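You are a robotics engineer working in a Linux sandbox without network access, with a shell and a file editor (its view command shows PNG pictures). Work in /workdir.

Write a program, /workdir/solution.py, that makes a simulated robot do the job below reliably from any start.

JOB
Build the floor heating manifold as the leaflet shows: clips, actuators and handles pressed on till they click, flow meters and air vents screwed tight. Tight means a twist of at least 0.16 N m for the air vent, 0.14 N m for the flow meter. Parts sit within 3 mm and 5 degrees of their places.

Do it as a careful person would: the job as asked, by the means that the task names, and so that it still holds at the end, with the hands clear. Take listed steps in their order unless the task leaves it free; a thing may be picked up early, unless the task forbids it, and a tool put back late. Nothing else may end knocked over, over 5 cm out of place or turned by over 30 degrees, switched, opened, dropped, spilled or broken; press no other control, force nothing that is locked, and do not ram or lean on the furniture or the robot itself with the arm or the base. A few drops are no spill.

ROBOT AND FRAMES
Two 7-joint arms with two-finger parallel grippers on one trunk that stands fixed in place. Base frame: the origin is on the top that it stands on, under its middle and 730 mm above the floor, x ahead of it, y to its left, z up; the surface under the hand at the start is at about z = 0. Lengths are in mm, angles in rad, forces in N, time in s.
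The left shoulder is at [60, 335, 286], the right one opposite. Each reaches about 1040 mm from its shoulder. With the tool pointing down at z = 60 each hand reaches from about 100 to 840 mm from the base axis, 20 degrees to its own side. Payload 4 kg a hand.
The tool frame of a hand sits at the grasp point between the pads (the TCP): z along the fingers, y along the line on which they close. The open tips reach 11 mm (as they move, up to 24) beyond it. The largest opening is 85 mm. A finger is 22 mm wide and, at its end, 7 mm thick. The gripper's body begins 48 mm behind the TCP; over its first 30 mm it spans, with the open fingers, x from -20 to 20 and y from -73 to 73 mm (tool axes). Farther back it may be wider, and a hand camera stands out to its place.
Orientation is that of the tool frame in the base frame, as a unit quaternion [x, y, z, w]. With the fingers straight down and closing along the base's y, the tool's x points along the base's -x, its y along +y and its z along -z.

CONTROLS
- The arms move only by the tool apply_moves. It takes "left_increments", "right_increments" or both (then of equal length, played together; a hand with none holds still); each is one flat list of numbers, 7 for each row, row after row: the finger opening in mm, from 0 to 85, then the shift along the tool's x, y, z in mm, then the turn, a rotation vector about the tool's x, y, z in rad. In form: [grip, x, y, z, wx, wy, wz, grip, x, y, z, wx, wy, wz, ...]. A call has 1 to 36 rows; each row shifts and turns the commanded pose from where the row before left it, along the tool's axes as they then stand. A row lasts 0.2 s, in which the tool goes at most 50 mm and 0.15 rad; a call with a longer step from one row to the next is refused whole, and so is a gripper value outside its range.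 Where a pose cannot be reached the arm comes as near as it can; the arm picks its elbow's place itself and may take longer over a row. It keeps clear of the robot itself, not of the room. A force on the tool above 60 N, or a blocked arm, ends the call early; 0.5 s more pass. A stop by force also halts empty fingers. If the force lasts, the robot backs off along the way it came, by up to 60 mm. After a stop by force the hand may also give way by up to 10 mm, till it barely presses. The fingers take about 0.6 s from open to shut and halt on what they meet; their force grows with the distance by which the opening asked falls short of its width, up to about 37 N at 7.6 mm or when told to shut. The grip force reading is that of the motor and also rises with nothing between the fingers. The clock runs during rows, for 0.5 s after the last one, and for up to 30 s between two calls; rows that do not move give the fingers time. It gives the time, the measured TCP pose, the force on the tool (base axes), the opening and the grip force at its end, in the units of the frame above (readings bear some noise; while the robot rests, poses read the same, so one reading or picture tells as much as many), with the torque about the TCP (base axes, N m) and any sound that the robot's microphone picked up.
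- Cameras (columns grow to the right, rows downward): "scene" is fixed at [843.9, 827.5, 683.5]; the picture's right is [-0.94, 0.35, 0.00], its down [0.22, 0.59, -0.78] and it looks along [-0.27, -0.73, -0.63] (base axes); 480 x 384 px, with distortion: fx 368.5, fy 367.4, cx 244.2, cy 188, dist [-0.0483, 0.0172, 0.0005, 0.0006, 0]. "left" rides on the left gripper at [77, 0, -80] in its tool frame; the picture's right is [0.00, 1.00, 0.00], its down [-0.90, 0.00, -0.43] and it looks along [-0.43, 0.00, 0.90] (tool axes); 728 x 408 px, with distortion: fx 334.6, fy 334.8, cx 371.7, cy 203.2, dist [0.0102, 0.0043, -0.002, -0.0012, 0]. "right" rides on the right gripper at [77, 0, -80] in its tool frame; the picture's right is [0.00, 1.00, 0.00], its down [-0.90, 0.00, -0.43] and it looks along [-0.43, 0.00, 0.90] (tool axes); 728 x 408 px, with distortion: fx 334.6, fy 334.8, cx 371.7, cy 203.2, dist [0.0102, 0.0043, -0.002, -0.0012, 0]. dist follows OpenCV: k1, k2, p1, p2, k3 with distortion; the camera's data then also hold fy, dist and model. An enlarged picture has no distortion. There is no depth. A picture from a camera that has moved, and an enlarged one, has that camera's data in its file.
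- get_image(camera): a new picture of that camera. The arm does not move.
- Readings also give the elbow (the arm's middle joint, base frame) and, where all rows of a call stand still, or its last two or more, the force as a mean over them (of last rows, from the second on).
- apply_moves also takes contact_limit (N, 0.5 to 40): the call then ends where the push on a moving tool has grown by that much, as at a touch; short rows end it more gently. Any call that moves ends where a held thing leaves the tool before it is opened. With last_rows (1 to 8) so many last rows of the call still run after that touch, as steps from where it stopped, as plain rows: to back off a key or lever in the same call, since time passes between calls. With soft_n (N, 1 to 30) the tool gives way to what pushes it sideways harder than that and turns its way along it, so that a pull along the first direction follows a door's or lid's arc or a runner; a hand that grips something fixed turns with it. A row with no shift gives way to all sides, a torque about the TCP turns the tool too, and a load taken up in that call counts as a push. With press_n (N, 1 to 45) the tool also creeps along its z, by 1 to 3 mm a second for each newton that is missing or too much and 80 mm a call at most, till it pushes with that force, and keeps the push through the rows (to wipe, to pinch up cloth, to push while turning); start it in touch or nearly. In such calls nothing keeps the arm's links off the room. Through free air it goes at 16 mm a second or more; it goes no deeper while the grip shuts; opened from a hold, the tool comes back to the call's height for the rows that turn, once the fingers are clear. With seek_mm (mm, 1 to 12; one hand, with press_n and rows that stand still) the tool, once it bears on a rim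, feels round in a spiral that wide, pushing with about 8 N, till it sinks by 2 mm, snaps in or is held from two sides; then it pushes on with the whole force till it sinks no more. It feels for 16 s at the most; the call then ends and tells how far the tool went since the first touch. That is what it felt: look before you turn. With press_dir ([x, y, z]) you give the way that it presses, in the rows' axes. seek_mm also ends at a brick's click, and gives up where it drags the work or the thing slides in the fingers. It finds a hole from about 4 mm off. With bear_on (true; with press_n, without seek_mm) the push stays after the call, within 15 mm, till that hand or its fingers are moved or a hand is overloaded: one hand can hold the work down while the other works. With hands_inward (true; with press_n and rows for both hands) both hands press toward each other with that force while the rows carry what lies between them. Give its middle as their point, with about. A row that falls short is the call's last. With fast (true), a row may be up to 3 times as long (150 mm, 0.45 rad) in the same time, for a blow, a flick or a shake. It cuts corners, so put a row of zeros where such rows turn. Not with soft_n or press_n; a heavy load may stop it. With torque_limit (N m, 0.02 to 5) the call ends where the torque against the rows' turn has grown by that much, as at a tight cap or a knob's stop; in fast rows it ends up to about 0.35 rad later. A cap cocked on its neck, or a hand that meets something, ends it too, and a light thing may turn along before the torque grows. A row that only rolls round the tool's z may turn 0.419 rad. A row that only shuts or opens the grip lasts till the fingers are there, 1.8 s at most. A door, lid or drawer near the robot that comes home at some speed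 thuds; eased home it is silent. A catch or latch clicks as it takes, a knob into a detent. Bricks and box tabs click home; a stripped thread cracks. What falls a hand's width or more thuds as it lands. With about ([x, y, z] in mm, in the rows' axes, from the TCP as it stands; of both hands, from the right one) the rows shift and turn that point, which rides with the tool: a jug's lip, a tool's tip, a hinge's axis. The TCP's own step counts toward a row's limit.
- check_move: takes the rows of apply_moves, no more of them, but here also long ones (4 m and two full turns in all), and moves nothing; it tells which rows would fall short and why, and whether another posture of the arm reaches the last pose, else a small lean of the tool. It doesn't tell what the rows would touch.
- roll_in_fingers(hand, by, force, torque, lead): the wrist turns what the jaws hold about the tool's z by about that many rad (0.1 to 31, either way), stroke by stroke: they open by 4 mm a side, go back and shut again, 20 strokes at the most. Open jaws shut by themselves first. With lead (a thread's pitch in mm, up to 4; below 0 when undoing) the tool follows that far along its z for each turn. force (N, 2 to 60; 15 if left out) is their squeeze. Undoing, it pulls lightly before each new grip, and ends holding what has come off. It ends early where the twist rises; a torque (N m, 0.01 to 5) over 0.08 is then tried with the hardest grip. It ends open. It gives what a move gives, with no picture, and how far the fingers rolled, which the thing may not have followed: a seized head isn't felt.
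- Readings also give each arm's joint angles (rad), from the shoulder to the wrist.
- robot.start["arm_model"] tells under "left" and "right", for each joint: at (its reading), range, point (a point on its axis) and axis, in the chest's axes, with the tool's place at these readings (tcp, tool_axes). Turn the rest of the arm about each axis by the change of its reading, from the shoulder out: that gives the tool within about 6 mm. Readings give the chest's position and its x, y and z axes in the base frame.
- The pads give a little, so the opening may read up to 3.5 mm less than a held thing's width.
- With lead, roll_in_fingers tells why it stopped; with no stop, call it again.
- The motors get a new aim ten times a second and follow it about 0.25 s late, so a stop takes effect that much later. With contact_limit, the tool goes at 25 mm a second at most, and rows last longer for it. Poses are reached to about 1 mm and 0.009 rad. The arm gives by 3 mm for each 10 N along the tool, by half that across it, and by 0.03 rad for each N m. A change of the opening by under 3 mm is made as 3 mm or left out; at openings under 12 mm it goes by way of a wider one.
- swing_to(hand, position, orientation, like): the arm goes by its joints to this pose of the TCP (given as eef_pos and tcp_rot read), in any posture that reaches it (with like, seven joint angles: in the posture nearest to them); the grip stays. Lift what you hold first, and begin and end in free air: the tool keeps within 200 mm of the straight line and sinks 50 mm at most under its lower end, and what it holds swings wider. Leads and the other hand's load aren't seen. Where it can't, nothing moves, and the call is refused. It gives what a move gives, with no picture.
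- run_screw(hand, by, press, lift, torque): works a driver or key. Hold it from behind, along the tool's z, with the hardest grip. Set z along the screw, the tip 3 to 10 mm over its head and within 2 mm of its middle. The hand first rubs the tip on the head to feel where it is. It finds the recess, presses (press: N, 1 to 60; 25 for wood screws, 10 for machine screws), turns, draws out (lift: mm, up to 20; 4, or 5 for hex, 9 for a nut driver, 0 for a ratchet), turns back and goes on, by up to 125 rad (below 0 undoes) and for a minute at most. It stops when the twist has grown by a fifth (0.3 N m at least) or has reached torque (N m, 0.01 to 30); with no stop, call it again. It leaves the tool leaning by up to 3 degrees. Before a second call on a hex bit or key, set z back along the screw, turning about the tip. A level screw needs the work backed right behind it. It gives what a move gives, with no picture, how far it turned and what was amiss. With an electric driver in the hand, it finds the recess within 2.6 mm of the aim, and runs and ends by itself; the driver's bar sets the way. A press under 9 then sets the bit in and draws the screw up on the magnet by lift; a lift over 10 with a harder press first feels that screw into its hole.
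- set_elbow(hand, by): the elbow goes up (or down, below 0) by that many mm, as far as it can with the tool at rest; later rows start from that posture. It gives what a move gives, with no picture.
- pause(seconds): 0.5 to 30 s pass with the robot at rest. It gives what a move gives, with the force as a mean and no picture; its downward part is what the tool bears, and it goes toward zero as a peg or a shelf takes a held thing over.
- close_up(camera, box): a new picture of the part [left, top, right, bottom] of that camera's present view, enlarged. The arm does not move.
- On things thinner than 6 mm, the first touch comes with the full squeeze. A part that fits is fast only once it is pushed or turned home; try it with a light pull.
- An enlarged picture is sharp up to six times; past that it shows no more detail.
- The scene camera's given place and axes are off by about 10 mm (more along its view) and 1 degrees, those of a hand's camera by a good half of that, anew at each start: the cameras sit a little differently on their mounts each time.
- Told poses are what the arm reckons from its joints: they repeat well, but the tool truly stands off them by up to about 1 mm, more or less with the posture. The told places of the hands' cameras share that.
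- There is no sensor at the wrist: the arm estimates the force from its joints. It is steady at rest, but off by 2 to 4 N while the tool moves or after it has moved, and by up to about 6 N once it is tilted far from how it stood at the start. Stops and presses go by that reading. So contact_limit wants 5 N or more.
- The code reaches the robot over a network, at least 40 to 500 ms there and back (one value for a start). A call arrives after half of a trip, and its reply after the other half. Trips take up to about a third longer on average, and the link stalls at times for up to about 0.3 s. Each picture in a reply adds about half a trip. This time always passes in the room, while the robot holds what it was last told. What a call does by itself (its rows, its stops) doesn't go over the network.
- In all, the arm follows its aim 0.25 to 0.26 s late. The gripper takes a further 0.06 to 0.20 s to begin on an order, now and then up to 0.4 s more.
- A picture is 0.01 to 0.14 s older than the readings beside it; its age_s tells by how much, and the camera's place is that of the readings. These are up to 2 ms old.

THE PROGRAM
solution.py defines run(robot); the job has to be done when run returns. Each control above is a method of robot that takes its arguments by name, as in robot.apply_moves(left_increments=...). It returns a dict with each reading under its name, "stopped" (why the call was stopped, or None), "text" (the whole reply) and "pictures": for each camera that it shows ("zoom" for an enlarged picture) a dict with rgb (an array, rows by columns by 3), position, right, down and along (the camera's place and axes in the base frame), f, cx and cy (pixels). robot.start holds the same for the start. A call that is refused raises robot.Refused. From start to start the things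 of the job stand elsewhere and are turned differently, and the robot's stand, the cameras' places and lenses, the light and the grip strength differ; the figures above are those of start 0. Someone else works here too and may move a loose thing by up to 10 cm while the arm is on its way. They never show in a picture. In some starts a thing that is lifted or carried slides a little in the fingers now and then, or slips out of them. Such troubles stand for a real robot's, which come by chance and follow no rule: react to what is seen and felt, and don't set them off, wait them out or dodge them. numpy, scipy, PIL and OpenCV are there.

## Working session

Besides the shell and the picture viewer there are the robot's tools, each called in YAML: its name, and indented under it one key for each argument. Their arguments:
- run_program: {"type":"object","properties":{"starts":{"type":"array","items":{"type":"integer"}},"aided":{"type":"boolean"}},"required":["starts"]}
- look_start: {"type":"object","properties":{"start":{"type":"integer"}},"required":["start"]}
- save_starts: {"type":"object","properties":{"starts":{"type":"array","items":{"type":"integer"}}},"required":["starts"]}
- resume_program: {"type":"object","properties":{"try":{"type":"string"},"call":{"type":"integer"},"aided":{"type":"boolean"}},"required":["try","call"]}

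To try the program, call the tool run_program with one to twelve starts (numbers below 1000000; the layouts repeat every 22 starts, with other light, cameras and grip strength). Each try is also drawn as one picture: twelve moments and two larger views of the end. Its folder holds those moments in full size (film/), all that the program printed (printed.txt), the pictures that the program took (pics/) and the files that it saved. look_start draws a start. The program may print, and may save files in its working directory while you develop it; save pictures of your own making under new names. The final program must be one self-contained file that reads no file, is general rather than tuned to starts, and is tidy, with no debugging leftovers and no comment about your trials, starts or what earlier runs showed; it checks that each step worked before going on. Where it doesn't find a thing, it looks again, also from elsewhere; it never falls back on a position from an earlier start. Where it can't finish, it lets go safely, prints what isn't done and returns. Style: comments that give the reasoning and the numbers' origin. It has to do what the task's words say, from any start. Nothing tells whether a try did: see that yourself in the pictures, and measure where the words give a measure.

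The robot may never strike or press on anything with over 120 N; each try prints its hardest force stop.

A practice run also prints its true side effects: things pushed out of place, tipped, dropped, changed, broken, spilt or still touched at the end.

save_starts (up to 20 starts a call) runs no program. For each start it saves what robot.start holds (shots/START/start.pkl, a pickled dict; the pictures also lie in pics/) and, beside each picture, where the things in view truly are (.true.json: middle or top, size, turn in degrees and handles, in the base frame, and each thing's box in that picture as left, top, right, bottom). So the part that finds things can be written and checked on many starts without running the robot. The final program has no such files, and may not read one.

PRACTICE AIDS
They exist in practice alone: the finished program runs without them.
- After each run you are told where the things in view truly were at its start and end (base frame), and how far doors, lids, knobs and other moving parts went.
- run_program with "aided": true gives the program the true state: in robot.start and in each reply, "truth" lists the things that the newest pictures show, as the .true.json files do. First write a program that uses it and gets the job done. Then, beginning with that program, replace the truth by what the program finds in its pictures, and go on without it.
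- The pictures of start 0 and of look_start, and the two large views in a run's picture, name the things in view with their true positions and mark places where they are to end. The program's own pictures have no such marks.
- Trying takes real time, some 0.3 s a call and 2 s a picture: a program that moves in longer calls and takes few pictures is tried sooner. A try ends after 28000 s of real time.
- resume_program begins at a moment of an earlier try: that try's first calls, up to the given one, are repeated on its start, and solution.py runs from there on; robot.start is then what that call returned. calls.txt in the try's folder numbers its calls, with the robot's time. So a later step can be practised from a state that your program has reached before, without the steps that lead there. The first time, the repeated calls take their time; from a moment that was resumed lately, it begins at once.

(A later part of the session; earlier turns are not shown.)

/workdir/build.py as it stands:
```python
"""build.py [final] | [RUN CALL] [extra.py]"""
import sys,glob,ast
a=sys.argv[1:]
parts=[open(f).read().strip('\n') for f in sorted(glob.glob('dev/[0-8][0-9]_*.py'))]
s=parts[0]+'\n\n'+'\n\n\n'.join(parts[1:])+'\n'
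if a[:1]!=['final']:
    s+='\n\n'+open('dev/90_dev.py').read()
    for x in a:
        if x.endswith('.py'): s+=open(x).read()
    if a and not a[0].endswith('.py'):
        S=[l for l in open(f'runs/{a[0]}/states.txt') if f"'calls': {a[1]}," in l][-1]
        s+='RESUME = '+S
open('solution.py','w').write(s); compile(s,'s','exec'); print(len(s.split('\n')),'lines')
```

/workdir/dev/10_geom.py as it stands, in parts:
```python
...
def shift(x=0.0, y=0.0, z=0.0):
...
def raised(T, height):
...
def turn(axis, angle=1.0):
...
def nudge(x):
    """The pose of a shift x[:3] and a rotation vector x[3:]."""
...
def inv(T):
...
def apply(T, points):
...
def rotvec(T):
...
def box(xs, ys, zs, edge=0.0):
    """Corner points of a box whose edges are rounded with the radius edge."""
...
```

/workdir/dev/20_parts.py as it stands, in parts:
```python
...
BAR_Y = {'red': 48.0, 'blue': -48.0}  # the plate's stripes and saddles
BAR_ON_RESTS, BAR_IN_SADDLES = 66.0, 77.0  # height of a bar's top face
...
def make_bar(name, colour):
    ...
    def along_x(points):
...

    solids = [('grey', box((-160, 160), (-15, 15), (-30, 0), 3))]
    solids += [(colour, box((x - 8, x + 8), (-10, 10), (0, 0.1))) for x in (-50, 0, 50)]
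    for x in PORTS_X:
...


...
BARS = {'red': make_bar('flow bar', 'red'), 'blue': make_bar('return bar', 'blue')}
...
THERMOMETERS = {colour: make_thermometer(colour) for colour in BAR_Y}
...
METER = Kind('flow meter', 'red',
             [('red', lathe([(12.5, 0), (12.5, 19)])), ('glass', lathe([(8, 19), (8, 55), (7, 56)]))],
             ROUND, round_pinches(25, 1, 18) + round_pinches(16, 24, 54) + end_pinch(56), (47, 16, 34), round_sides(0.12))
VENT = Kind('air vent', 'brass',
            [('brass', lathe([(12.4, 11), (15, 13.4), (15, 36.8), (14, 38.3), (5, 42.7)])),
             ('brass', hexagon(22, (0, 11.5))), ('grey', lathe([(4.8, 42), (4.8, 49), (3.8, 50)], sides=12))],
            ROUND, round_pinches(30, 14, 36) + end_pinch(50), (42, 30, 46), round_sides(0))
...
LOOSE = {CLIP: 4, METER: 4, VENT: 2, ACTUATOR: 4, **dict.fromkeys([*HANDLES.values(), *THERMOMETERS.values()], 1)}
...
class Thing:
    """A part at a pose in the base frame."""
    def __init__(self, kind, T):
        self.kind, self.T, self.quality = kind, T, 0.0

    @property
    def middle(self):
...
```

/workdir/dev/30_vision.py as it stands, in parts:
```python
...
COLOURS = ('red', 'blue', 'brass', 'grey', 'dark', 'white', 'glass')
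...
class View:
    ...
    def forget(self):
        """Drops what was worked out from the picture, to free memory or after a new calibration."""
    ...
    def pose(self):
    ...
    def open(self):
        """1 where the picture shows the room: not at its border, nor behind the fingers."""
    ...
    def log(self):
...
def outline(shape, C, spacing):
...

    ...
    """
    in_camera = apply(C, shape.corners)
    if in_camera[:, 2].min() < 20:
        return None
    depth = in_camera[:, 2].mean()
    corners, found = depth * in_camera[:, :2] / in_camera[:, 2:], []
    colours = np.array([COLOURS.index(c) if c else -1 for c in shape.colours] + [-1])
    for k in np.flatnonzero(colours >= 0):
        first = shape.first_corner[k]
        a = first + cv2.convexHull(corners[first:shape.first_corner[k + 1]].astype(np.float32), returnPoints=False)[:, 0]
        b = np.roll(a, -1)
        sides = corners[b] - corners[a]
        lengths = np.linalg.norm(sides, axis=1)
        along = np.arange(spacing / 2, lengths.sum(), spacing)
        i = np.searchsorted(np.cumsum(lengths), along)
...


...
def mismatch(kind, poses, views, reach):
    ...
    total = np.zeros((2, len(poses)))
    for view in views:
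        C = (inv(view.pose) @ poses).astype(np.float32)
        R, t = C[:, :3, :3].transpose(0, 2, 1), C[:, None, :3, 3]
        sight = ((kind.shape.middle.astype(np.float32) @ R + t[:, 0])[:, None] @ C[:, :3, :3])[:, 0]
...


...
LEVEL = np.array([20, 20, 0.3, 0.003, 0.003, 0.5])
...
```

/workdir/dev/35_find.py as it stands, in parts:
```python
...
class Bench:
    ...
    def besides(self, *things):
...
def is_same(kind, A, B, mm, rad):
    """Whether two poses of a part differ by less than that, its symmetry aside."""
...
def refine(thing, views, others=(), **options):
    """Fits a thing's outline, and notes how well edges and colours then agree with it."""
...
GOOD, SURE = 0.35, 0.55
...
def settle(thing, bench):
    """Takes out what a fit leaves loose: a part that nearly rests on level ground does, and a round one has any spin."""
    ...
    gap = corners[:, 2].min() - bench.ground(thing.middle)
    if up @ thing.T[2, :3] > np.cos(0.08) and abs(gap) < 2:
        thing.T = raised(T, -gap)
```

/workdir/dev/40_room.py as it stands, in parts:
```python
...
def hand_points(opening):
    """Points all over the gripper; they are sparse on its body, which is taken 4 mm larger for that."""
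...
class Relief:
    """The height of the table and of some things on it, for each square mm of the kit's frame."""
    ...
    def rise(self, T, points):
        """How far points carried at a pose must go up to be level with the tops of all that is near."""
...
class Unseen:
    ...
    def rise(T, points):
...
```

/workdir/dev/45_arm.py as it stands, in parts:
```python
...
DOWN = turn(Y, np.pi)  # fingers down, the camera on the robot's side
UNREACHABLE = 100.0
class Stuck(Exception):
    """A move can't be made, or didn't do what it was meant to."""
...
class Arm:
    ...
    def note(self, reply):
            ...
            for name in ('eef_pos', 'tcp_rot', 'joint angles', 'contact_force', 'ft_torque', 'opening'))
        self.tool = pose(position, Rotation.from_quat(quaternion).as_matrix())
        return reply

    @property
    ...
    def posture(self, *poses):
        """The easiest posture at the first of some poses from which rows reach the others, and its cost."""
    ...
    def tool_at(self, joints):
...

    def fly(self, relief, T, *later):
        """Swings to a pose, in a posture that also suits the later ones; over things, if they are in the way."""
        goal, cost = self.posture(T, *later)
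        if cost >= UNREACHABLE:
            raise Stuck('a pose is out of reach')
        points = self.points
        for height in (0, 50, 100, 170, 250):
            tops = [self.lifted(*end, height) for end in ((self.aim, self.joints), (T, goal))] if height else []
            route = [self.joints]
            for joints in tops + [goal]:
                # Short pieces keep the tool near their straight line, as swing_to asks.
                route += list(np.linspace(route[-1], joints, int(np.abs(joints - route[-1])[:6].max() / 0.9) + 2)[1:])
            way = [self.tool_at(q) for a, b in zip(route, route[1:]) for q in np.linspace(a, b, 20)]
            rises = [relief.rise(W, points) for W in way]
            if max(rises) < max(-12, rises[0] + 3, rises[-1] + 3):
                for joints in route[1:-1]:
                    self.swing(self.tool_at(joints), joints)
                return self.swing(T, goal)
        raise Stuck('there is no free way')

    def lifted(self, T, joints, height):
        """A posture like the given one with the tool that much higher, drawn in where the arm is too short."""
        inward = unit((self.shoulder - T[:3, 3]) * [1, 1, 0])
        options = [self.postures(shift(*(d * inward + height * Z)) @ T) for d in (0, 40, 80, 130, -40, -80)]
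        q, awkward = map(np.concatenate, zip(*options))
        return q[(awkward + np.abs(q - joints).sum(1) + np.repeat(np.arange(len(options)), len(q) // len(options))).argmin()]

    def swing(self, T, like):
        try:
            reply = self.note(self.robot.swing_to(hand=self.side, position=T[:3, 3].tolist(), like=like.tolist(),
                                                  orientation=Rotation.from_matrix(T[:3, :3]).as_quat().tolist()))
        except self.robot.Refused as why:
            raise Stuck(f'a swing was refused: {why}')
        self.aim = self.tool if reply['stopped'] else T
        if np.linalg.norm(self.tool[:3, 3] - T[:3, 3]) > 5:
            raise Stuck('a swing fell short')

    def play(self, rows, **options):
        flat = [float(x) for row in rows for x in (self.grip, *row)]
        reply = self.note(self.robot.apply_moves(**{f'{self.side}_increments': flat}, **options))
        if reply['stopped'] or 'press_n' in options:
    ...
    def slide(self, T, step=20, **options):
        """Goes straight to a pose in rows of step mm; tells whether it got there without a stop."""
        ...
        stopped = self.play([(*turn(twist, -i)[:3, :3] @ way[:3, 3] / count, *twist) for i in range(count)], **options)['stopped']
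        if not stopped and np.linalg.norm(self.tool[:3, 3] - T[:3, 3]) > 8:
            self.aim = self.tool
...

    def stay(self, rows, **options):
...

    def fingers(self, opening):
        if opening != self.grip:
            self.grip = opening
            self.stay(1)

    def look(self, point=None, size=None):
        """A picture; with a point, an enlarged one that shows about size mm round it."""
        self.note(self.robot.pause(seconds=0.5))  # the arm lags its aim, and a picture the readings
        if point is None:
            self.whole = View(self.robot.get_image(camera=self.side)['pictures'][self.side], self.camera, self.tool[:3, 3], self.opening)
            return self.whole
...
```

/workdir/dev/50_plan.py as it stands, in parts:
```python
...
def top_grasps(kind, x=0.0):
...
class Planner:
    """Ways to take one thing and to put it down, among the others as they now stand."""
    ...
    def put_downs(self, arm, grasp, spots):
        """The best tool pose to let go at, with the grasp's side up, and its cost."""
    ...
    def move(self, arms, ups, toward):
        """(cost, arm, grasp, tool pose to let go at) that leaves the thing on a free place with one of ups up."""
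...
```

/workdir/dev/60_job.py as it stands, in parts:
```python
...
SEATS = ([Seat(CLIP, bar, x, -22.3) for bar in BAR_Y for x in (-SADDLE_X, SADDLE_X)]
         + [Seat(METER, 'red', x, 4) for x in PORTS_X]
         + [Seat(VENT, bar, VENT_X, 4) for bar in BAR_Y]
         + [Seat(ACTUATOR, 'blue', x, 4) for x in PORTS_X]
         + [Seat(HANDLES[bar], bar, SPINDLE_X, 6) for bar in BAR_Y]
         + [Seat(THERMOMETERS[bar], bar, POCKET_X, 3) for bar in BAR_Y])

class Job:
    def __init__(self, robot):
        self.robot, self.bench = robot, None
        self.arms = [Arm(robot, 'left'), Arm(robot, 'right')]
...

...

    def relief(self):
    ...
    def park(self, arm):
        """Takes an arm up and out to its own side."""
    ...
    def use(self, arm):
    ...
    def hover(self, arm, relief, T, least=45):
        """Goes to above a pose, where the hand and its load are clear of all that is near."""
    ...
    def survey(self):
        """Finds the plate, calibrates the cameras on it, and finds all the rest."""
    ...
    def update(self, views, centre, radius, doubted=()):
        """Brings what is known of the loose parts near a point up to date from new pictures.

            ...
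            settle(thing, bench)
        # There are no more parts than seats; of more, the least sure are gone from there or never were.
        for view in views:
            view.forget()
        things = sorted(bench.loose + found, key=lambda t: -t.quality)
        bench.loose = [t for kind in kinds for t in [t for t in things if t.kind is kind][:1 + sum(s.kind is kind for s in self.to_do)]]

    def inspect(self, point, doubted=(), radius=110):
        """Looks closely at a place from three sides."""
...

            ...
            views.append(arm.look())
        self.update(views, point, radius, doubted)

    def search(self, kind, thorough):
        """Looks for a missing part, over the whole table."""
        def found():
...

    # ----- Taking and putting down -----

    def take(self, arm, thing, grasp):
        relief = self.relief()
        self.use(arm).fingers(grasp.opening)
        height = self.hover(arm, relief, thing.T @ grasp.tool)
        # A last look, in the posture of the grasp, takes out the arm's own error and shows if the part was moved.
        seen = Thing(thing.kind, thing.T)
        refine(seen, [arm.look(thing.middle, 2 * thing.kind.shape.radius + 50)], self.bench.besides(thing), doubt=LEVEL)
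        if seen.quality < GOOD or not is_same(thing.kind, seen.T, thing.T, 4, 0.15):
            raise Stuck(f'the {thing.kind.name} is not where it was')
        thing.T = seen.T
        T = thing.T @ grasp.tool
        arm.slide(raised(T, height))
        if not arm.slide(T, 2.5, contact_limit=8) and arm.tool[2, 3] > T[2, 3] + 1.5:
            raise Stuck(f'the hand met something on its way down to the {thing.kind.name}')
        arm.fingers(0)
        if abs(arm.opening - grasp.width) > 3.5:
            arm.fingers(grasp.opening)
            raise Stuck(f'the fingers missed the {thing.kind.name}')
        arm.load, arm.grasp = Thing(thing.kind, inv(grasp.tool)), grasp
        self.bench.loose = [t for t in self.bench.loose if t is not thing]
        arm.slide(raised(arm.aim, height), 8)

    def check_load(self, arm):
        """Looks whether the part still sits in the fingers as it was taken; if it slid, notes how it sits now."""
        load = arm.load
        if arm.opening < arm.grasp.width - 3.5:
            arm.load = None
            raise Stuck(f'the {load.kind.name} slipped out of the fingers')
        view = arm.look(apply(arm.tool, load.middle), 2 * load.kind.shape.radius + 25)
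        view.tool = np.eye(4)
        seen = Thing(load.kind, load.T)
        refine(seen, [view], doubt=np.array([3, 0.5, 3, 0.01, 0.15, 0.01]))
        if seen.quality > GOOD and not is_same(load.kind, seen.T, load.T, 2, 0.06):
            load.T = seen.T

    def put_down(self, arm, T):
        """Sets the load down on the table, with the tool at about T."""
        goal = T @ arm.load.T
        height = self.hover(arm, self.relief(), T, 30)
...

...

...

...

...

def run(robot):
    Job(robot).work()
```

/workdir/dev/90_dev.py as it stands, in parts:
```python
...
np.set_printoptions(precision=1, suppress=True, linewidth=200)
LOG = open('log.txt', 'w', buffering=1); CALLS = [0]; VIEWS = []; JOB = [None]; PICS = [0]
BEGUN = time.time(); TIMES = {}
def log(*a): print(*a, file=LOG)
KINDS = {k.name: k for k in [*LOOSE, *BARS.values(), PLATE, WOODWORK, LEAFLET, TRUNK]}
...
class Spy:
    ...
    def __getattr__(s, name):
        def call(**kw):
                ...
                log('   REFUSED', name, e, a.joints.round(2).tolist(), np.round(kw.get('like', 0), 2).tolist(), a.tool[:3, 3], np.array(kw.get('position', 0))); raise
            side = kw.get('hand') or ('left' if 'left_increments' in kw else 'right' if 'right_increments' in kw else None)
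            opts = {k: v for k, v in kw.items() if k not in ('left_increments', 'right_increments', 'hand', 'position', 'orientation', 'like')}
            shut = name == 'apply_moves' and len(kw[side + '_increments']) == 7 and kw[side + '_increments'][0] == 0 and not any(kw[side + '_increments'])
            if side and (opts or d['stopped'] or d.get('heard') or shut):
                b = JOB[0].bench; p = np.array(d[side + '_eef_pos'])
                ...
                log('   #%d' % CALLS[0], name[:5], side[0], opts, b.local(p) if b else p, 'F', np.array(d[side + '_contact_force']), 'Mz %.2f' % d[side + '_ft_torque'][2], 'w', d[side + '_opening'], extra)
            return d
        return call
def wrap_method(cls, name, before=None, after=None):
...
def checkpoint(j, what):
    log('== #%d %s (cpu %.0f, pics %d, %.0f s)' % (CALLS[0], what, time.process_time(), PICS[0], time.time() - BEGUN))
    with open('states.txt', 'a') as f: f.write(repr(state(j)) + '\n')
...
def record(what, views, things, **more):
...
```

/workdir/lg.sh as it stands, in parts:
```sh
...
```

```bash
cd /workdir; W=600 sh lg.sh | tail -42; tail -5 runs/017*/calls.txt
```

```text
   #193 see clip q0.66 [-0.4 -0.1 -0.1] [-0.  -0.  -0.2]
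   #195 apply r {'contact_limit': 8} [-448.5 -234.    32.2] F [ 2.  -1.1  1.7] Mz -0.04 w 64.3 
   #196 apply r {} [-448.5 -234.    32.4] F [ 1.9 -1.1  1.9] Mz -0.03 w 48.5 
  put [-581.1 -107.8   23.5] lean 60 tilt 0
   #203 hand clip q0.67 [-1.1 -0.2 -0.3] [-0.1 -0.3 -0.3]
   #204 apply r {} [-581.4 -107.5   53.1] F [-0.8 -4.5  1.8] Mz 0.16 w 48.5 
   #205 apply r {'contact_limit': 8} [-581.4 -107.5   35.9] F [-1.2 -5.2  2. ] Mz 0.12 w 48.5 
   #206 apply r {'contact_limit': 5} [-581.5 -108.    23.3] F [-2.5 -4.9  1.6] Mz -0.02 w 48.5 STOP
  #219 update [-560.4 -120.2] clip[-561.5 -119.6   14. ] t0 q0.75; clip[-466.8 -170.    21.8] t160 q0.67; actuator[-481.6  -43.6   19. ] t90 q0.68
  take r clip[-561.5 -119.6   14. ] t0 q0.75 w48/64 c0.3 lean 0 z 28.0
   #223 see clip q0.80 [ 0.1 -0.1 -0.1] [ 0.   0.  -0.1]
   #225 apply r {'contact_limit': 8} [-561.6 -119.1   27.3] F [ 1.4 -0.8  3.2] Mz 0.05 w 64.3 
   #226 apply r {} [-561.5 -119.    27.1] F [ 1.3 -0.7  3.4] Mz 0.05 w 48.5 
== #227 mount clip at 110 mm on the flow bar (cpu 5, pics 9, 183 s)
   #233 hand clip q0.54 [-1.  -0.1  3.5] [ 0.   0.8 -0.1]
   #235 see flow bar q0.15 [0. 0. 0.] [0. 0. 0.]
   #237 apply r {'contact_limit': 5} [109.1  47.9  87.7] F [ 0.9 -1.7  4.5] Mz 0.16 w 48.5 STOP
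   #238 apply r {'press_n': 20} [109.7  47.4  87.3] F [-1.2 -6.7 19.4] Mz 0.17 w 48.5 
   #239 apply r {'press_n': 32} [109.3  47.3  86.2] F [ -5.2 -12.5  30.9] Mz 0.15 w 48.5 heard: snap
   #240 apply r {'press_n': 2} [109.4  47.3  86.2] F [3.5 0.6 1.6] Mz 0.19 w 48.5 
== #242 fetch flow meter at 75 mm on the flow bar (cpu 6, pics 11, 256 s)
  #255 update [451.4 -54.8] flow meter[451.1 -55.   11.3] t96 q0.74
  take l flow meter[451.1 -55.   11.3] t96 q0.74 w16/32 c3.4 lean -29 z 29.4
   #260 see flow meter q0.81 [ 0.8  0.2 -0.1] [ 0.  -0.  -0.1]
   #262 apply l {'contact_limit': 8} [439.9 -41.9  28.7] F [0.1 1.1 1.2] Mz 0.01 w 31.7 
   #263 apply l {} [439.9 -41.8  28.7] F [0.4 1.  1. ] Mz 0.02 w 16.1 
  put [377.3 -90.   58.2] lean 66 tilt 0
   #272 hand flow meter q0.60 [-1.1  0.3 -0.3] [ 0.1 -0.1  0.3]
   #274 apply l {'contact_limit': 8} [377.6 -90.1  69.6] F [ 1.3 -0.1  0.6] Mz -0.20 w 16.1 
   #275 apply l {'contact_limit': 5} [377.6 -90.1  58.4] F [ 1.4 -0.5  1.5] Mz -0.23 w 16.1 STOP
  #288 update [ 360.2 -100.2] flow meter[360.9 -99.7  43. ] t0 q0.71; air vent[333.7 -23.2  30. ] t90 q0.70; red thermometer[ 314.  -189.5   37.1] t3 q0.69
  take l flow meter[360.9 -99.7  43. ] t0 q0.71 w16/34 c0.3 lean 0 z 62.0
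   #292 see flow meter q0.74 [-0.1 -0.4 -0. ] [-0.   0.   1.3]
   #294 apply l {'contact_limit': 8} [ 360.9 -100.    61.3] F [0.2 1.3 1.5] Mz 0.03 w 34.1 
   #295 apply l {} [ 360.9 -100.    61.2] F [0.2 1.  1.4] Mz 0.03 w 15.6 
== #296 mount flow meter at 75 mm on the flow bar (cpu 12, pics 20, 459 s)
   #301 hand flow meter q0.61 [-1.2  0.4  0.1] [-0.1  1.3  0. ]
   #303 see flow bar q0.23 [-0.2 -0.7  0. ] [0. 0. 0.]
   #305 apply l {'contact_limit': 5} [ 74.1  47.8 132.6] F [-0.8  1.4  0.7] Mz 0.07 w 15.6 STOP
   #306 roll_ l {'by': 31, 'force': 20, 'torque': 0.25, 'lead': 1.5} [ 74.5  47.5 128. ] F [ 0.4  1.2 -0.4] Mz 0.02 w 24.5 fingers rolled: 17.977 | strokes: 6
   #307 roll_ l {'by': 31, 'force': 20, 'torque': 0.25, 'lead': 1.5} [ 75.5  47.4 127.7] F [ 0.2  1.3 -1. ] Mz -0.04 w 24.5 fingers rolled: 0.733 | strokes: 3 | stopped: the twist at the wrist rose to the torque asked for
== end #309 cpu 13 pics 22 {'get_image': 12, 'apply_moves': 210, 'swing_to': 219, 'pause': 37, 'close_up': 8, 'roll_in_fingers': 307} 303 MB
305 656.7 s apply_moves
306 720.0 s roll_in_fingers
307 741.7 s roll_in_fingers
308 742.7 s apply_moves
309 744.6 s apply_moves
```

```bash
cd /workdir
python3 - <<'E'
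s=open('dev/45_arm.py').read()
a=s.index("    def fly("); b=s.index("    def lifted(")
s=s[:a]+'''    def fly(self, relief, T, *later):
        """Goes to a pose, in a posture that also suits the later ones; over things, if they are in the way."""
        goal, cost = self.posture(T, *later)
        if cost >= UNREACHABLE:
            raise Stuck('a pose is out of reach')
        points = self.points
        for height in (0, 40, 90, 160, 250):
            route = [self.joints, *(self.lifted(*end, height) for end in ((self.aim, self.joints), (T, goal)) if height), goal]
            legs = [np.linspace(a, b, int(np.abs(a - b).max() / 0.025) + 2) for a, b in zip(route, route[1:])]
            rises = [relief.rise(self.tool_at(q), points) for leg in legs for q in leg[::2]] + [relief.rise(T, points)]
            if max(rises) < max(-12, rises[0] + 3, rises[-1] + 3):
                break
        else:
            raise Stuck('there is no free way')
        # Rows are quicker than a swing, but they can't flip the wrist, and they leave the elbow to the arm.
        if len({q[5] > 0 for q in route}) == 1:
            self.follow([[self.tool_at(q) for q in leg] for leg in legs], T)
            if self.is_at(T, 2.5) and (cost < 1.2 or np.abs(self.joints - goal).max() < 0.2):
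                return
            route = [self.joints, goal]
        for a, b in zip(route, route[1:]):
            # Short pieces keep the tool near their straight line, as swing_to asks.
            for q in np.linspace(a, b, int(np.abs(a - b)[:6].max() / 0.8) + 2)[1:]:
                self.swing(T if np.allclose(q, goal) else self.tool_at(q), q)

    def is_at(self, T, mm):
        way = inv(self.tool) @ T
        return np.linalg.norm(way[:3, 3]) < mm and np.linalg.norm(rotvec(way)) < mm / 100

    def follow(self, legs, T):
        """Goes by rows along some legs of poses, bent so that they begin at the aim and end at T."""
        first, last = inv(legs[0][0]) @ self.aim, inv(legs[-1][-1]) @ T
        bends = iter(np.linspace(*([*D[:3, 3], *rotvec(D)] for D in (first, last)), sum(map(len, legs))))
        poses = [self.aim]
        for leg in legs:
            leg = [W @ nudge(next(bends)) for W in leg]
            for W, after in zip(leg, leg[1:]):
                step = inv(poses[-1]) @ after
                if np.linalg.norm(step[:3, 3]) > 48 or np.linalg.norm(rotvec(step)) > 0.145:
                    poses.append(W)
            poses += [leg[-1]] * 2  # the still row keeps the lagging arm from cutting the corner
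        rows = [[*step[:3, 3], *rotvec(step)] for step in (inv(A) @ B for A, B in zip(poses, poses[1:] + [T]))]
        for i in range(0, len(rows), 36):
            self.aim = (poses + [T])[min(i + 36, len(rows))]
            stopped = self.play(rows[i:i + 36])['stopped']
            if stopped:
                raise Stuck(f'a move was stopped: {stopped}')
        self.rested = True

'''+s[b:]
s=s.replace("""        self.tool = pose(position, Rotation.from_quat(quaternion).as_matrix())
""","""        self.tool = pose(position, Rotation.from_quat(quaternion).as_matrix())
        self.rested = False
""")
s=s.replace("""        if np.linalg.norm(self.tool[:3, 3] - T[:3, 3]) > 5:
            raise Stuck('a swing fell short')""","""        if not self.is_at(T, 5):
            raise Stuck('a swing fell short')""")
s=s.replace("""        if not stopped and np.linalg.norm(self.tool[:3, 3] - T[:3, 3]) > 8:""","""        if not stopped and not self.is_at(T, 8):""")
s=s.replace("""        self.note(self.robot.pause(seconds=0.5))  # the arm lags its aim, and a picture the readings
""","""        if not self.rested:  # the arm lags its aim, and a picture lags the readings
            self.stay(1)
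            self.rested = True
""")
s=s.replace("""    def fingers(self, opening):
        if opening != self.grip:
            self.grip = opening
            self.stay(1)
""","""    def fingers(self, opening):
        if opening != self.grip:
            self.grip = opening
            self.stay(1)

    @property
    def holds(self):
        \"\"\"Whether the fingers are still held apart; the pads give by up to 3.5 mm.\"\"\"
        return self.load is not None and self.opening > max(self.grasp.width - 3.5, 1.5)
""")
open('dev/45_arm.py','w').write(s)

s=open('dev/30_vision.py').read()
s=s.replace("""    if in_camera[:, 2].min() < 20:
        return None
    depth = in_camera[:, 2].mean()
    corners, found = depth * in_camera[:, :2] / in_camera[:, 2:], []
    colours = np.array([COLOURS.index(c) if c else -1 for c in shape.colours] + [-1])
    for k in np.flatnonzero(colours >= 0):
""","""    colours = np.array([COLOURS.index(c) if c else -1 for c in shape.colours] + [-1])
    drawn = (colours[:-1] >= 0) & (np.minimum.reduceat(in_camera[:, 2], shape.first_corner[:-1]) > 40)
    if not drawn.any():
        return None
    depth = in_camera[:, 2].clip(40).mean()
    corners, found = depth * in_camera[:, :2] / in_camera[:, 2:].clip(40), []
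    for k in np.flatnonzero(drawn):
""")
open('dev/30_vision.py','w').write(s)

s=open('dev/20_parts.py').read()
s=s.replace("    solids = [('grey', box((-160, 160), (-15, 15), (-30, 0), 3))]\n","    solids = [('grey', box(xs, (-15, 15), (-30, 0), 3)) for xs in ((-160, -50), (-60, 60), (50, 160))]\n")
s=s.replace("""        self.kind, self.T, self.quality = kind, T, 0.0
""","""        self.kind, self.T, self.quality = kind, T, 0.0
        self.checked = False  # whether its pose is known well enough to take it
""")
open('dev/20_parts.py','w').write(s)

s=open('dev/35_find.py').read()
s=s.replace("""    if up @ thing.T[2, :3] > np.cos(0.08) and abs(gap) < 2:
        thing.T = raised(T, -gap)
""","""    if up @ thing.T[2, :3] > np.cos(0.08) and (abs(gap) < 2 or kind in THERMOMETERS.values()):
        thing.T = raised(T, -gap * (abs(gap) < 2))
""")
open('dev/35_find.py','w').write(s)

s=open('dev/60_job.py').read()
a=s.index("    # ----- Taking and putting down")
s=s[:a]+'''    # ----- Taking and putting down -----

    def take(self, arm, thing, grasp):
        thing.checked = False
        self.use(arm).fingers(grasp.opening)
        height = self.hover(arm, self.relief(), thing.T @ grasp.tool)
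        # A last look, in the posture of the grasp, takes out the arm's own error and shows if the part was moved.
        seen = Thing(thing.kind, thing.T)
        refine(seen, [arm.look(thing.middle, 2 * thing.kind.shape.radius + 50)], self.bench.besides(thing, self.bench.woodwork), doubt=LEVEL)
        if seen.quality < GOOD + 0.05 or not is_same(thing.kind, seen.T, thing.T, 4, 0.15):
            raise Stuck(f'the {thing.kind.name} is not where it was')
        thing.T = seen.T
        T = raised(thing.T @ grasp.tool, 0.6)  # the arm ends a descent about that much low
        if not arm.is_at(raised(T, height), 2):
            arm.slide(raised(T, height))
        if not arm.slide(T, 4, contact_limit=8) and arm.tool[2, 3] > T[2, 3] + 1.5:
            raise Stuck(f'the hand met something on its way down to the {thing.kind.name}')
        arm.fingers(0)
        if abs(arm.opening - grasp.width) > 3.2:
            arm.fingers(grasp.opening)
            raise Stuck(f'the fingers missed the {thing.kind.name}')
        # The pads centre the part between them; the other ways it stays as far off as the tool is.
        off = (inv(arm.tool) @ thing.T @ grasp.tool)[:3, 3] * [1, 0, 1]
        arm.load, arm.grasp = Thing(thing.kind, shift(*off) @ inv(grasp.tool)), grasp
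        self.bench.loose = [t for t in self.bench.loose if t is not thing]
        arm.slide(raised(arm.aim, height), 12)

    def check_load(self, arm):
        """Looks whether the part still sits in the fingers as it was taken; if it slid, notes how it sits now."""
        load = arm.load
        if not arm.holds:
            raise Stuck(f'the {load.kind.name} slipped out of the fingers')
        view = arm.look(apply(arm.tool, load.middle), 2 * load.kind.shape.radius + 30)
        view.tool = np.eye(4)
        trials = [Thing(load.kind, shift(*down * arm.tool[2, :3] * [-1, 0, -1]) @ load.T) for down in (0, 4, 8)]
        seen = max(trials, key=lambda t: refine(t, [view], doubt=np.array([3, 0.5, 3, 0.01, 0.15, 0.01])))
        if seen.quality > GOOD and not is_same(load.kind, seen.T, load.T, 1.8, 0.06):
            load.T = seen.T

    def put_down(self, arm, T):
        """Sets the load down on the table, with the tool at about T."""
        goal = T @ inv(arm.grasp.tool)
        height = self.hover(arm, self.relief(), T, 25)
        self.check_load(arm)
        T = goal @ inv(arm.load.T)
        if arm.slide(raised(T, 7), 4, contact_limit=8):
            arm.slide(raised(T, -1.5), 1, contact_limit=5)
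        if arm.tool[2, 3] > T[2, 3] + 5:
            raise Stuck(f'something is in the way of the {arm.load.kind.name}')
        thing = Thing(arm.load.kind, arm.tool @ arm.load.T)
        settle(thing, self.bench)
        thing.quality, thing.checked = SURE, thing.tilt < 0.1  # what lies may roll
        self.bench.loose.append(thing)
        self.let_go(arm, max(Relief(self.bench, [thing]).rise(arm.tool, hand_points(arm.grasp.opening)) + 15, height))

    def let_go(self, arm, height):
        arm.fingers(arm.grasp.opening)
        arm.load = None
        arm.slide(raised(arm.aim, height), 12)

    def shift_part(self, plan, thing):
        _, arm, grasp, T = plan
        self.take(arm, thing, grasp)
        self.put_down(arm, T)

    def recover(self):
        """After a mishap: lifts the hand clear, puts down what it still holds, or looks for what it lost."""
        for arm in self.busy:
            if arm.load and not arm.holds:
                arm.load, where = None, arm.tool[:3, 3] * [1, 1, 0] + 25 * Z
                arm.slide(raised(arm.aim, 60))
                self.inspect(where, radius=160)
                continue
            arm.slide(raised(arm.aim, np.clip(self.relief().rise(arm.aim, arm.points) + 15, 1, 150)), 8)
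            if arm.load and arm.load.kind in LOOSE:
                thing = Thing(arm.load.kind, arm.tool @ arm.load.T)
                ups = np.vstack([Z, *thing.kind.sides])
                arm.grasp = dataclasses.replace(arm.grasp, tool=inv(arm.load.T), up=ups[(ups @ arm.load.T[2, :3]).argmin()])
                planner = Planner(self.bench, thing)
                spots = [spot for spot in planner.spots(arm, thing.middle) if np.linalg.norm((spot[1] - thing.middle)[:2]) > 50]
                T = planner.put_downs(arm, arm.grasp, spots)[0] if spots else None
                if T is None:
                    raise Stuck(f'there is no free place for the {thing.kind.name}')
                self.put_down(arm, T)

    # ----- Getting a part ready -----

    def fetch(self, seat):
        """Gets a part for a seat into a hand, upright and held from above; gives that arm."""
        bench, kind, home = self.bench, seat.kind, self.home(seat)
        for _ in range(14):
            things = [t for t in bench.loose if t.kind is kind]
            if not things:
                if not (self.search(kind, False) or self.search(kind, True)):
                    raise Stuck(f'no {kind.name} is to be found')
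                continue
            thing = min(things, key=lambda t: self.effort(t, home)) if len(things) > 1 else things[0]
            if not thing.checked:
                self.inspect(thing.middle, [thing])
                continue
            planner = Planner(bench, thing)
            picks = self.top_picks(planner, home)
            if picks:
                _, arm, grasp = picks[0]
                self.take(arm, thing, grasp)
                return arm
            plan = self.next_move(planner, home[:3, 3])
            if plan:
                self.shift_part(plan, thing)
            else:
                self.make_room(thing)
        raise Stuck(f'no {kind.name} could be stood up')

    def next_move(self, planner, toward):
        """The move that stands a part up, or else one that lays it where that is easier."""
        sides = planner.thing.kind.sides
        stand = planner.move(self.arms, Z, toward)
        if not len(sides) or (stand and stand[0] < 10):
            return stand
        lay = planner.move(self.arms, sides, toward)
        return lay if lay and (not stand or lay[0] + 5 < stand[0]) else stand

    def make_room(self, thing):
        """Takes away the nearest neighbour that can be taken."""
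        near = sorted(self.bench.loose, key=lambda t: np.linalg.norm(t.middle - thing.middle))
        for other in near[1:4]:
            plan = self.next_move(Planner(self.bench, other), other.middle)
            if plan and not other.checked:
                return self.inspect(other.middle, [other])
            if plan:
                return self.shift_part(plan, other)
        thing.checked = False
        raise Stuck(f'there is no way to take the {thing.kind.name}')

    def top_picks(self, planner, home):
        kind = planner.thing.kind
        if planner.thing.tilt > 0.45:
            return []
        reach = {arm: min(arm.cost(raised(T, 60), T) for T in self.tools_at(kind, home)) for arm in self.arms}

        def also(arm, grasp):
            turning = np.abs(arm.posture(planner.thing.T @ grasp.tool)[0] - arm.joints).sum()
            return reach[arm] + 0.05 * turning + 0.6 * (arm not in self.busy)

        return planner.picks(self.arms, top_grasps(kind), also)

    @staticmethod
    def tools_at(kind, home):
        """The two poses in which a hand holds a part at its place, closing across the bar."""
        return [home @ shift(z=kind.hold[0]) @ turn(Z, a) @ DOWN for a in (0, np.pi)]

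    def effort(self, thing, home):
        """About how hard a part is to get at; one that has just been checked is preferred, a doubtful one isn't."""
        planner = Planner(self.bench, thing)
        plan = (0,) if self.top_picks(planner, home) else planner.move(self.arms, Z, home[:3, 3]) or (20 + thing.tilt,)
        return plan[0] + 100 * max(SURE - thing.quality, 0) - 3 * thing.checked

    # ----- Fitting -----

    def home(self, seat):
        return self.bench.bars[seat.bar].T @ shift(seat.x, 0, seat.height)

    def lay_bar(self, colour):
        """Lifts a bar into its saddles."""
        bench = self.bench
        bar, home = bench.bars[colour], bench.frame @ shift(0, BAR_Y[colour], BAR_IN_SADDLES)
        # The valve puts the bar's balance 28 mm off its middle.
        options = [(arm.cost(bar.T @ grasp.tool, raised(home @ grasp.tool, 60), home @ grasp.tool) - (arm in self.busy), arm, grasp)
                   for arm in self.arms for grasp in top_grasps(bar.kind, -28)]
        _, arm, grasp = min(options, key=lambda option: option[0])
        self.take(arm, bar, grasp)
        T = home @ grasp.tool
        arm.slide(raised(T, 40), 25)  # its underside clears the saddles' cheeks from 18 mm on
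        if not arm.holds:
            raise Stuck(f'the {bar.kind.name} slipped out of the fingers')
        arm.slide(raised(T, -5), 2.5, contact_limit=8)
        arm.slide(raised(arm.aim, -1))
        self.let_go(arm, 90)
        bar.T = home
        refine(bar, [arm.look()], doubt=LEVEL, spreads=(5, 3, 2, 1.2, 0.8, 0.5))
        if bar.quality < GOOD or not is_same(bar.kind, bar.T, home, 1.8, 0.02):
            raise Stuck(f'the {bar.kind.name} lies off its place')

    def mount(self, arm, seat):
        """Puts the part in a hand on its seat and makes it fast."""
        bench, kind, load = self.bench, seat.kind, arm.load
        load.T = load.T @ arm.grasp.tool @ inv(top_grasps(kind)[0].tool)  # the same pose, but for the part's symmetry
        arm.grasp = dataclasses.replace(top_grasps(kind)[0], opening=kind.hold[2])
        home = self.home(seat)
        T = min(self.tools_at(kind, home), key=lambda T: arm.cost(raised(T, 60), T) + 0.1 * np.abs(arm.posture(T)[0] - arm.joints).sum())
        spin = inv(home) @ T @ inv(arm.grasp.tool)
        height = self.hover(arm, self.relief(), T, 30)
        self.check_load(arm)
        # The bar, seen from here, shows by how much the arm's reckoning is off in this posture.
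        bar = Thing(BARS[seat.bar], bench.bars[seat.bar].T)
        fit(bar, [arm.look(home[:3, 3], 150)], (1.5, 1, 0.7, 0.5, 0.5), np.array([1, 1, 0.2, 0.001, 0.001, 0.002]),
            bench.fitted + [Thing(kind, arm.tool @ load.T)])
        T = bar.T @ shift(seat.x, 0, seat.height) @ spin @ inv(load.T)
        arm.slide(raised(T, height - 10), 5)
        arm.slide(raised(T, -2), 1.6, contact_limit=5)
        if not arm.holds:
            raise Stuck(f'the {kind.name} slipped out of the fingers')
        if kind in TIGHT:
            self.screw(arm, T, TIGHT[kind])
        elif kind in THERMOMETERS.values():
            self.seek(arm, T, 2.5)
        else:
            self.press(arm, T)
        self.let_go(arm, height + 5)
        part = Thing(kind, home)
        refine(part, [arm.look(part.middle, 2 * kind.shape.radius + 50)], bench.fixed, doubt=np.array([2, 2, 2, 0.05, 0.05, 0.1]))
        bench.fitted.append(Thing(kind, home))

    def seek(self, arm, T, gap):
        """Feels for the seat if the part has touched more than gap mm above its place."""
        if arm.tool[2, 3] > T[2, 3] + gap:
            reply = arm.stay(3, press_n=9, seek_mm=4)
            arm.stay(2, press_n=2)
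            if arm.tool[2, 3] > T[2, 3] + gap:
                raise Stuck(f'the {arm.load.kind.name} does not find its seat')
            return reply

    def press(self, arm, T):
        """Presses a part on, harder and harder, till it clicks."""
        def clicked(reply):
            return reply and 'snap' in reply['text']

        done = clicked(self.seek(arm, T, 3.5))
        for force in (25, 36, 45):
            done = done or clicked(arm.stay(5, press_n=force))
        arm.stay(2, press_n=2)
        if not done:
            raise Stuck(f'the {arm.load.kind.name} does not click')

    def screw(self, arm, T, torque):
        """Turns a part till the twist rises to torque; its thread has three turns of 1.5 mm."""
        self.seek(arm, T, 7)
        for _ in range(3):
            reply = arm.note(self.robot.roll_in_fingers(hand=arm.side, by=31, force=20, torque=torque, lead=1.5))
            arm.aim = arm.tool
            if reply['stopped']:
                break

    def persist(self, what, step):
        """Does a step, with new attempts after mishaps."""
        for attempt in range(7):
            try:
                if attempt:
                    self.recover()
                return step()
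            except Stuck as why:
                print(f'{what}: {why}')
        raise Stuck(f'{what}: gave up')

    def work(self):
        if not self.bench:
            self.survey()
        for colour in list(self.bars_to_do):
            self.persist(BARS[colour].name, lambda: self.lay_bar(colour))
            self.bars_to_do.remove(colour)
        for seat in list(self.to_do):
            self.persist(seat, lambda: self.mount(self.fetch(seat), seat))
            self.to_do.remove(seat)
        for arm in self.arms:
            self.park(arm)


def run(robot):
    Job(robot).work()
'''
s=s.replace('''

class Job:''','''
# The wrist's twist reads to about 0.05 N m, so the twist asked for lies well over what counts as tight.
TIGHT = {METER: 0.14 + 0.11, VENT: 0.16 + 0.11}


class Job:''')
s=s.replace("""        self.update(views, point, radius, doubted)
""","""        self.update(views, point, radius, doubted)
        for thing in self.bench.loose:
            thing.checked = np.linalg.norm((thing.middle - point)[:2]) < 25 or thing.checked
""")
s=s.replace("""        for view in views:
            view.forget()
        things = sorted""","""        things = sorted""").replace("""        # There are no more parts than seats""","""        for view in views:
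            view.forget()
        # There are no more parts than seats""")
open('dev/60_job.py','w').write(s)
s=open('dev/90_dev.py').read()
s=s.replace("def log(*a): print(*a, file=LOG)","_print = print\ndef log(*a): _print(*a, file=LOG)\ndef print(*a): log('!! #%d' % CALLS[0], *a)")
s=s.replace("""def run(robot):
    j = JOB""","""_fit = fit
def fit(thing, views, *a, **k):
    m0 = thing.middle; q = _fit(thing, views, *a, **k)
    if len(a) == 3 and len(views) == 1:
        record('one', views, [thing]); log('   #%d local bar %.2f' % (CALLS[0], q), (thing.middle - m0) @ JOB[0].bench.frame[:3, :3])
    return q
wrap_method(Arm, 'swing', before=lambda a, T, q: log('   swing', a.side[0], a.joints, q, 'off %.1f' % np.linalg.norm(a.tool[:3, 3] - T[:3, 3])))
def run(robot):
    j = JOB""")
s=s.replace("log('== #%d %s (cpu %.0f, pics %d, %.0f s)' % (CALLS[0], what, time.process_time(), PICS[0], time.time() - BEGUN))","log('== #%d %s (cpu %.0f, pics %d, %.0f s, sim %.0f)' % (CALLS[0], what, time.process_time(), PICS[0], time.time() - BEGUN, TIMES.get('sim', 0)))")
s=s.replace("            side = kw.get('hand') or","            TIMES['sim'] = d.get('clock', TIMES.get('sim', 0))\n            side = kw.get('hand') or")
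s=s.replace("if side and (opts or d['stopped'] or d.get('heard') or shut):","if side and ((opts and opts != {'contact_limit': 8}) or d['stopped'] or d.get('heard') or (shut and LAST[0] != 0)):").replace("            return d\n        return call","            if name == 'apply_moves': LAST[0] = kw[side + '_increments'][0]\n            return d\n        return call").replace("JOB = [None];","JOB = [None]; LAST = [85];")
open('dev/90_dev.py','w').write(s)
E
cat > dev/e1.py <<'E'
def EXTRA(j):
    for seat in [SEATS[1], SEATS[14], SEATS[8]]:
        j.persist(seat, lambda: j.mount(j.fetch(seat), seat)); j.to_do.remove(seat)
    a = j.busy[0]; a.slide(raised(a.aim, a.aim[2,3]*0 + 123 - a.aim[2,3]), 5, contact_limit=8)
    for tq in (0.4, 0.6, 0.9):
        a.note(j.robot.roll_in_fingers(hand=a.side, by=3, force=20, torque=tq, lead=1.5))
E
python3 build.py 015_start0 177 dev/e1.py
```

```text
1849 lines
```

resume_program:
  try: "015_start0"
  call: 177

```text
start 0: the program ran to its end; ended at 2024 s after 886 calls; force stops 0; side effects: none; picture: runs/018_start0/film.png
truly, at the start (base frame, mm): flow bar middle [582.0, 40.0, 52.0], turned 90.0 degrees; dial thermometer middle [642.0, 383.0, 36.0], turned 90.0 degrees; return bar middle [648.0, 40.0, 52.0], turned 90.0 degrees; dial thermometer middle [642.0, 313.0, 36.0], turned 90.0 degrees; saddle clip middle [623.0, -399.0, 22.0], turned 18.0 degrees; saddle clip middle [692.0, -388.0, 9.0], turned 155.0 degrees; saddle clip middle [593.0, -297.0, 24.0], turned -21.0 degrees; saddle clip middle [672.0, -190.0, 24.0], turned 29.0 degrees; flow meter middle [333.0, 303.0, 11.0], turned 172.0 degrees; flow meter middle [508.0, 519.0, 11.0], turned -48.0 degrees; flow meter middle [421.0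, 269.0, 26.0], turned -43.0 degrees; flow meter middle [412.0, 416.0, 26.0], turned -175.0 degrees; air vent middle [554.0, 279.0, 30.0], turned -159.0 degrees; air vent middle [477.0, 402.0, 30.0], turned -158.0 degrees; loop actuator middle [485.0, -222.0, 40.0], turned 90.0 degrees; loop actuator middle [497.0, -413.0, 19.0], turned -87.0 degrees
truly, at the end (base frame, mm): flow bar middle [406.0, 41.0, 63.0], turned 90.0 degrees; dial thermometer middle [642.0, 383.0, 36.0], turned 90.0 degrees; return bar middle [501.0, 41.0, 63.0], turned 90.0 degrees; dial thermometer middle [642.0, 313.0, 36.0], turned 90.0 degrees; saddle clip middle [623.0, -400.0, 22.0], turned 18.0 degrees; saddle clip middle [406.0, 178.0, 69.0], turned -90.0 degrees; saddle clip middle [406.0, -42.0, 69.0], turned -90.0 degrees; saddle clip middle [672.0, -190.0, 24.0], turned 30.0 degrees; flow meter middle [333.0, 303.0, 11.0], turned 172.0 degrees; flow meter middle [508.0, 519.0, 11.0], turned -48.0 degrees; flow meter middle [421.0, 269.0, 26.0], turned -43.0 degrees; flow meter middle [412.0, 416.0, 26.0], turned -175.0 degrees; air vent middle [554.0, 279.0, 30.0], turned -159.0 degrees; air vent middle [477.0, 402.0, 30.0], turned -158.0 degrees; loop actuator middle [485.0, -222.0, 40.0], turned 90.0 degrees; loop actuator middle [497.0, -413.0, 19.0], turned -87.0 degrees
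```

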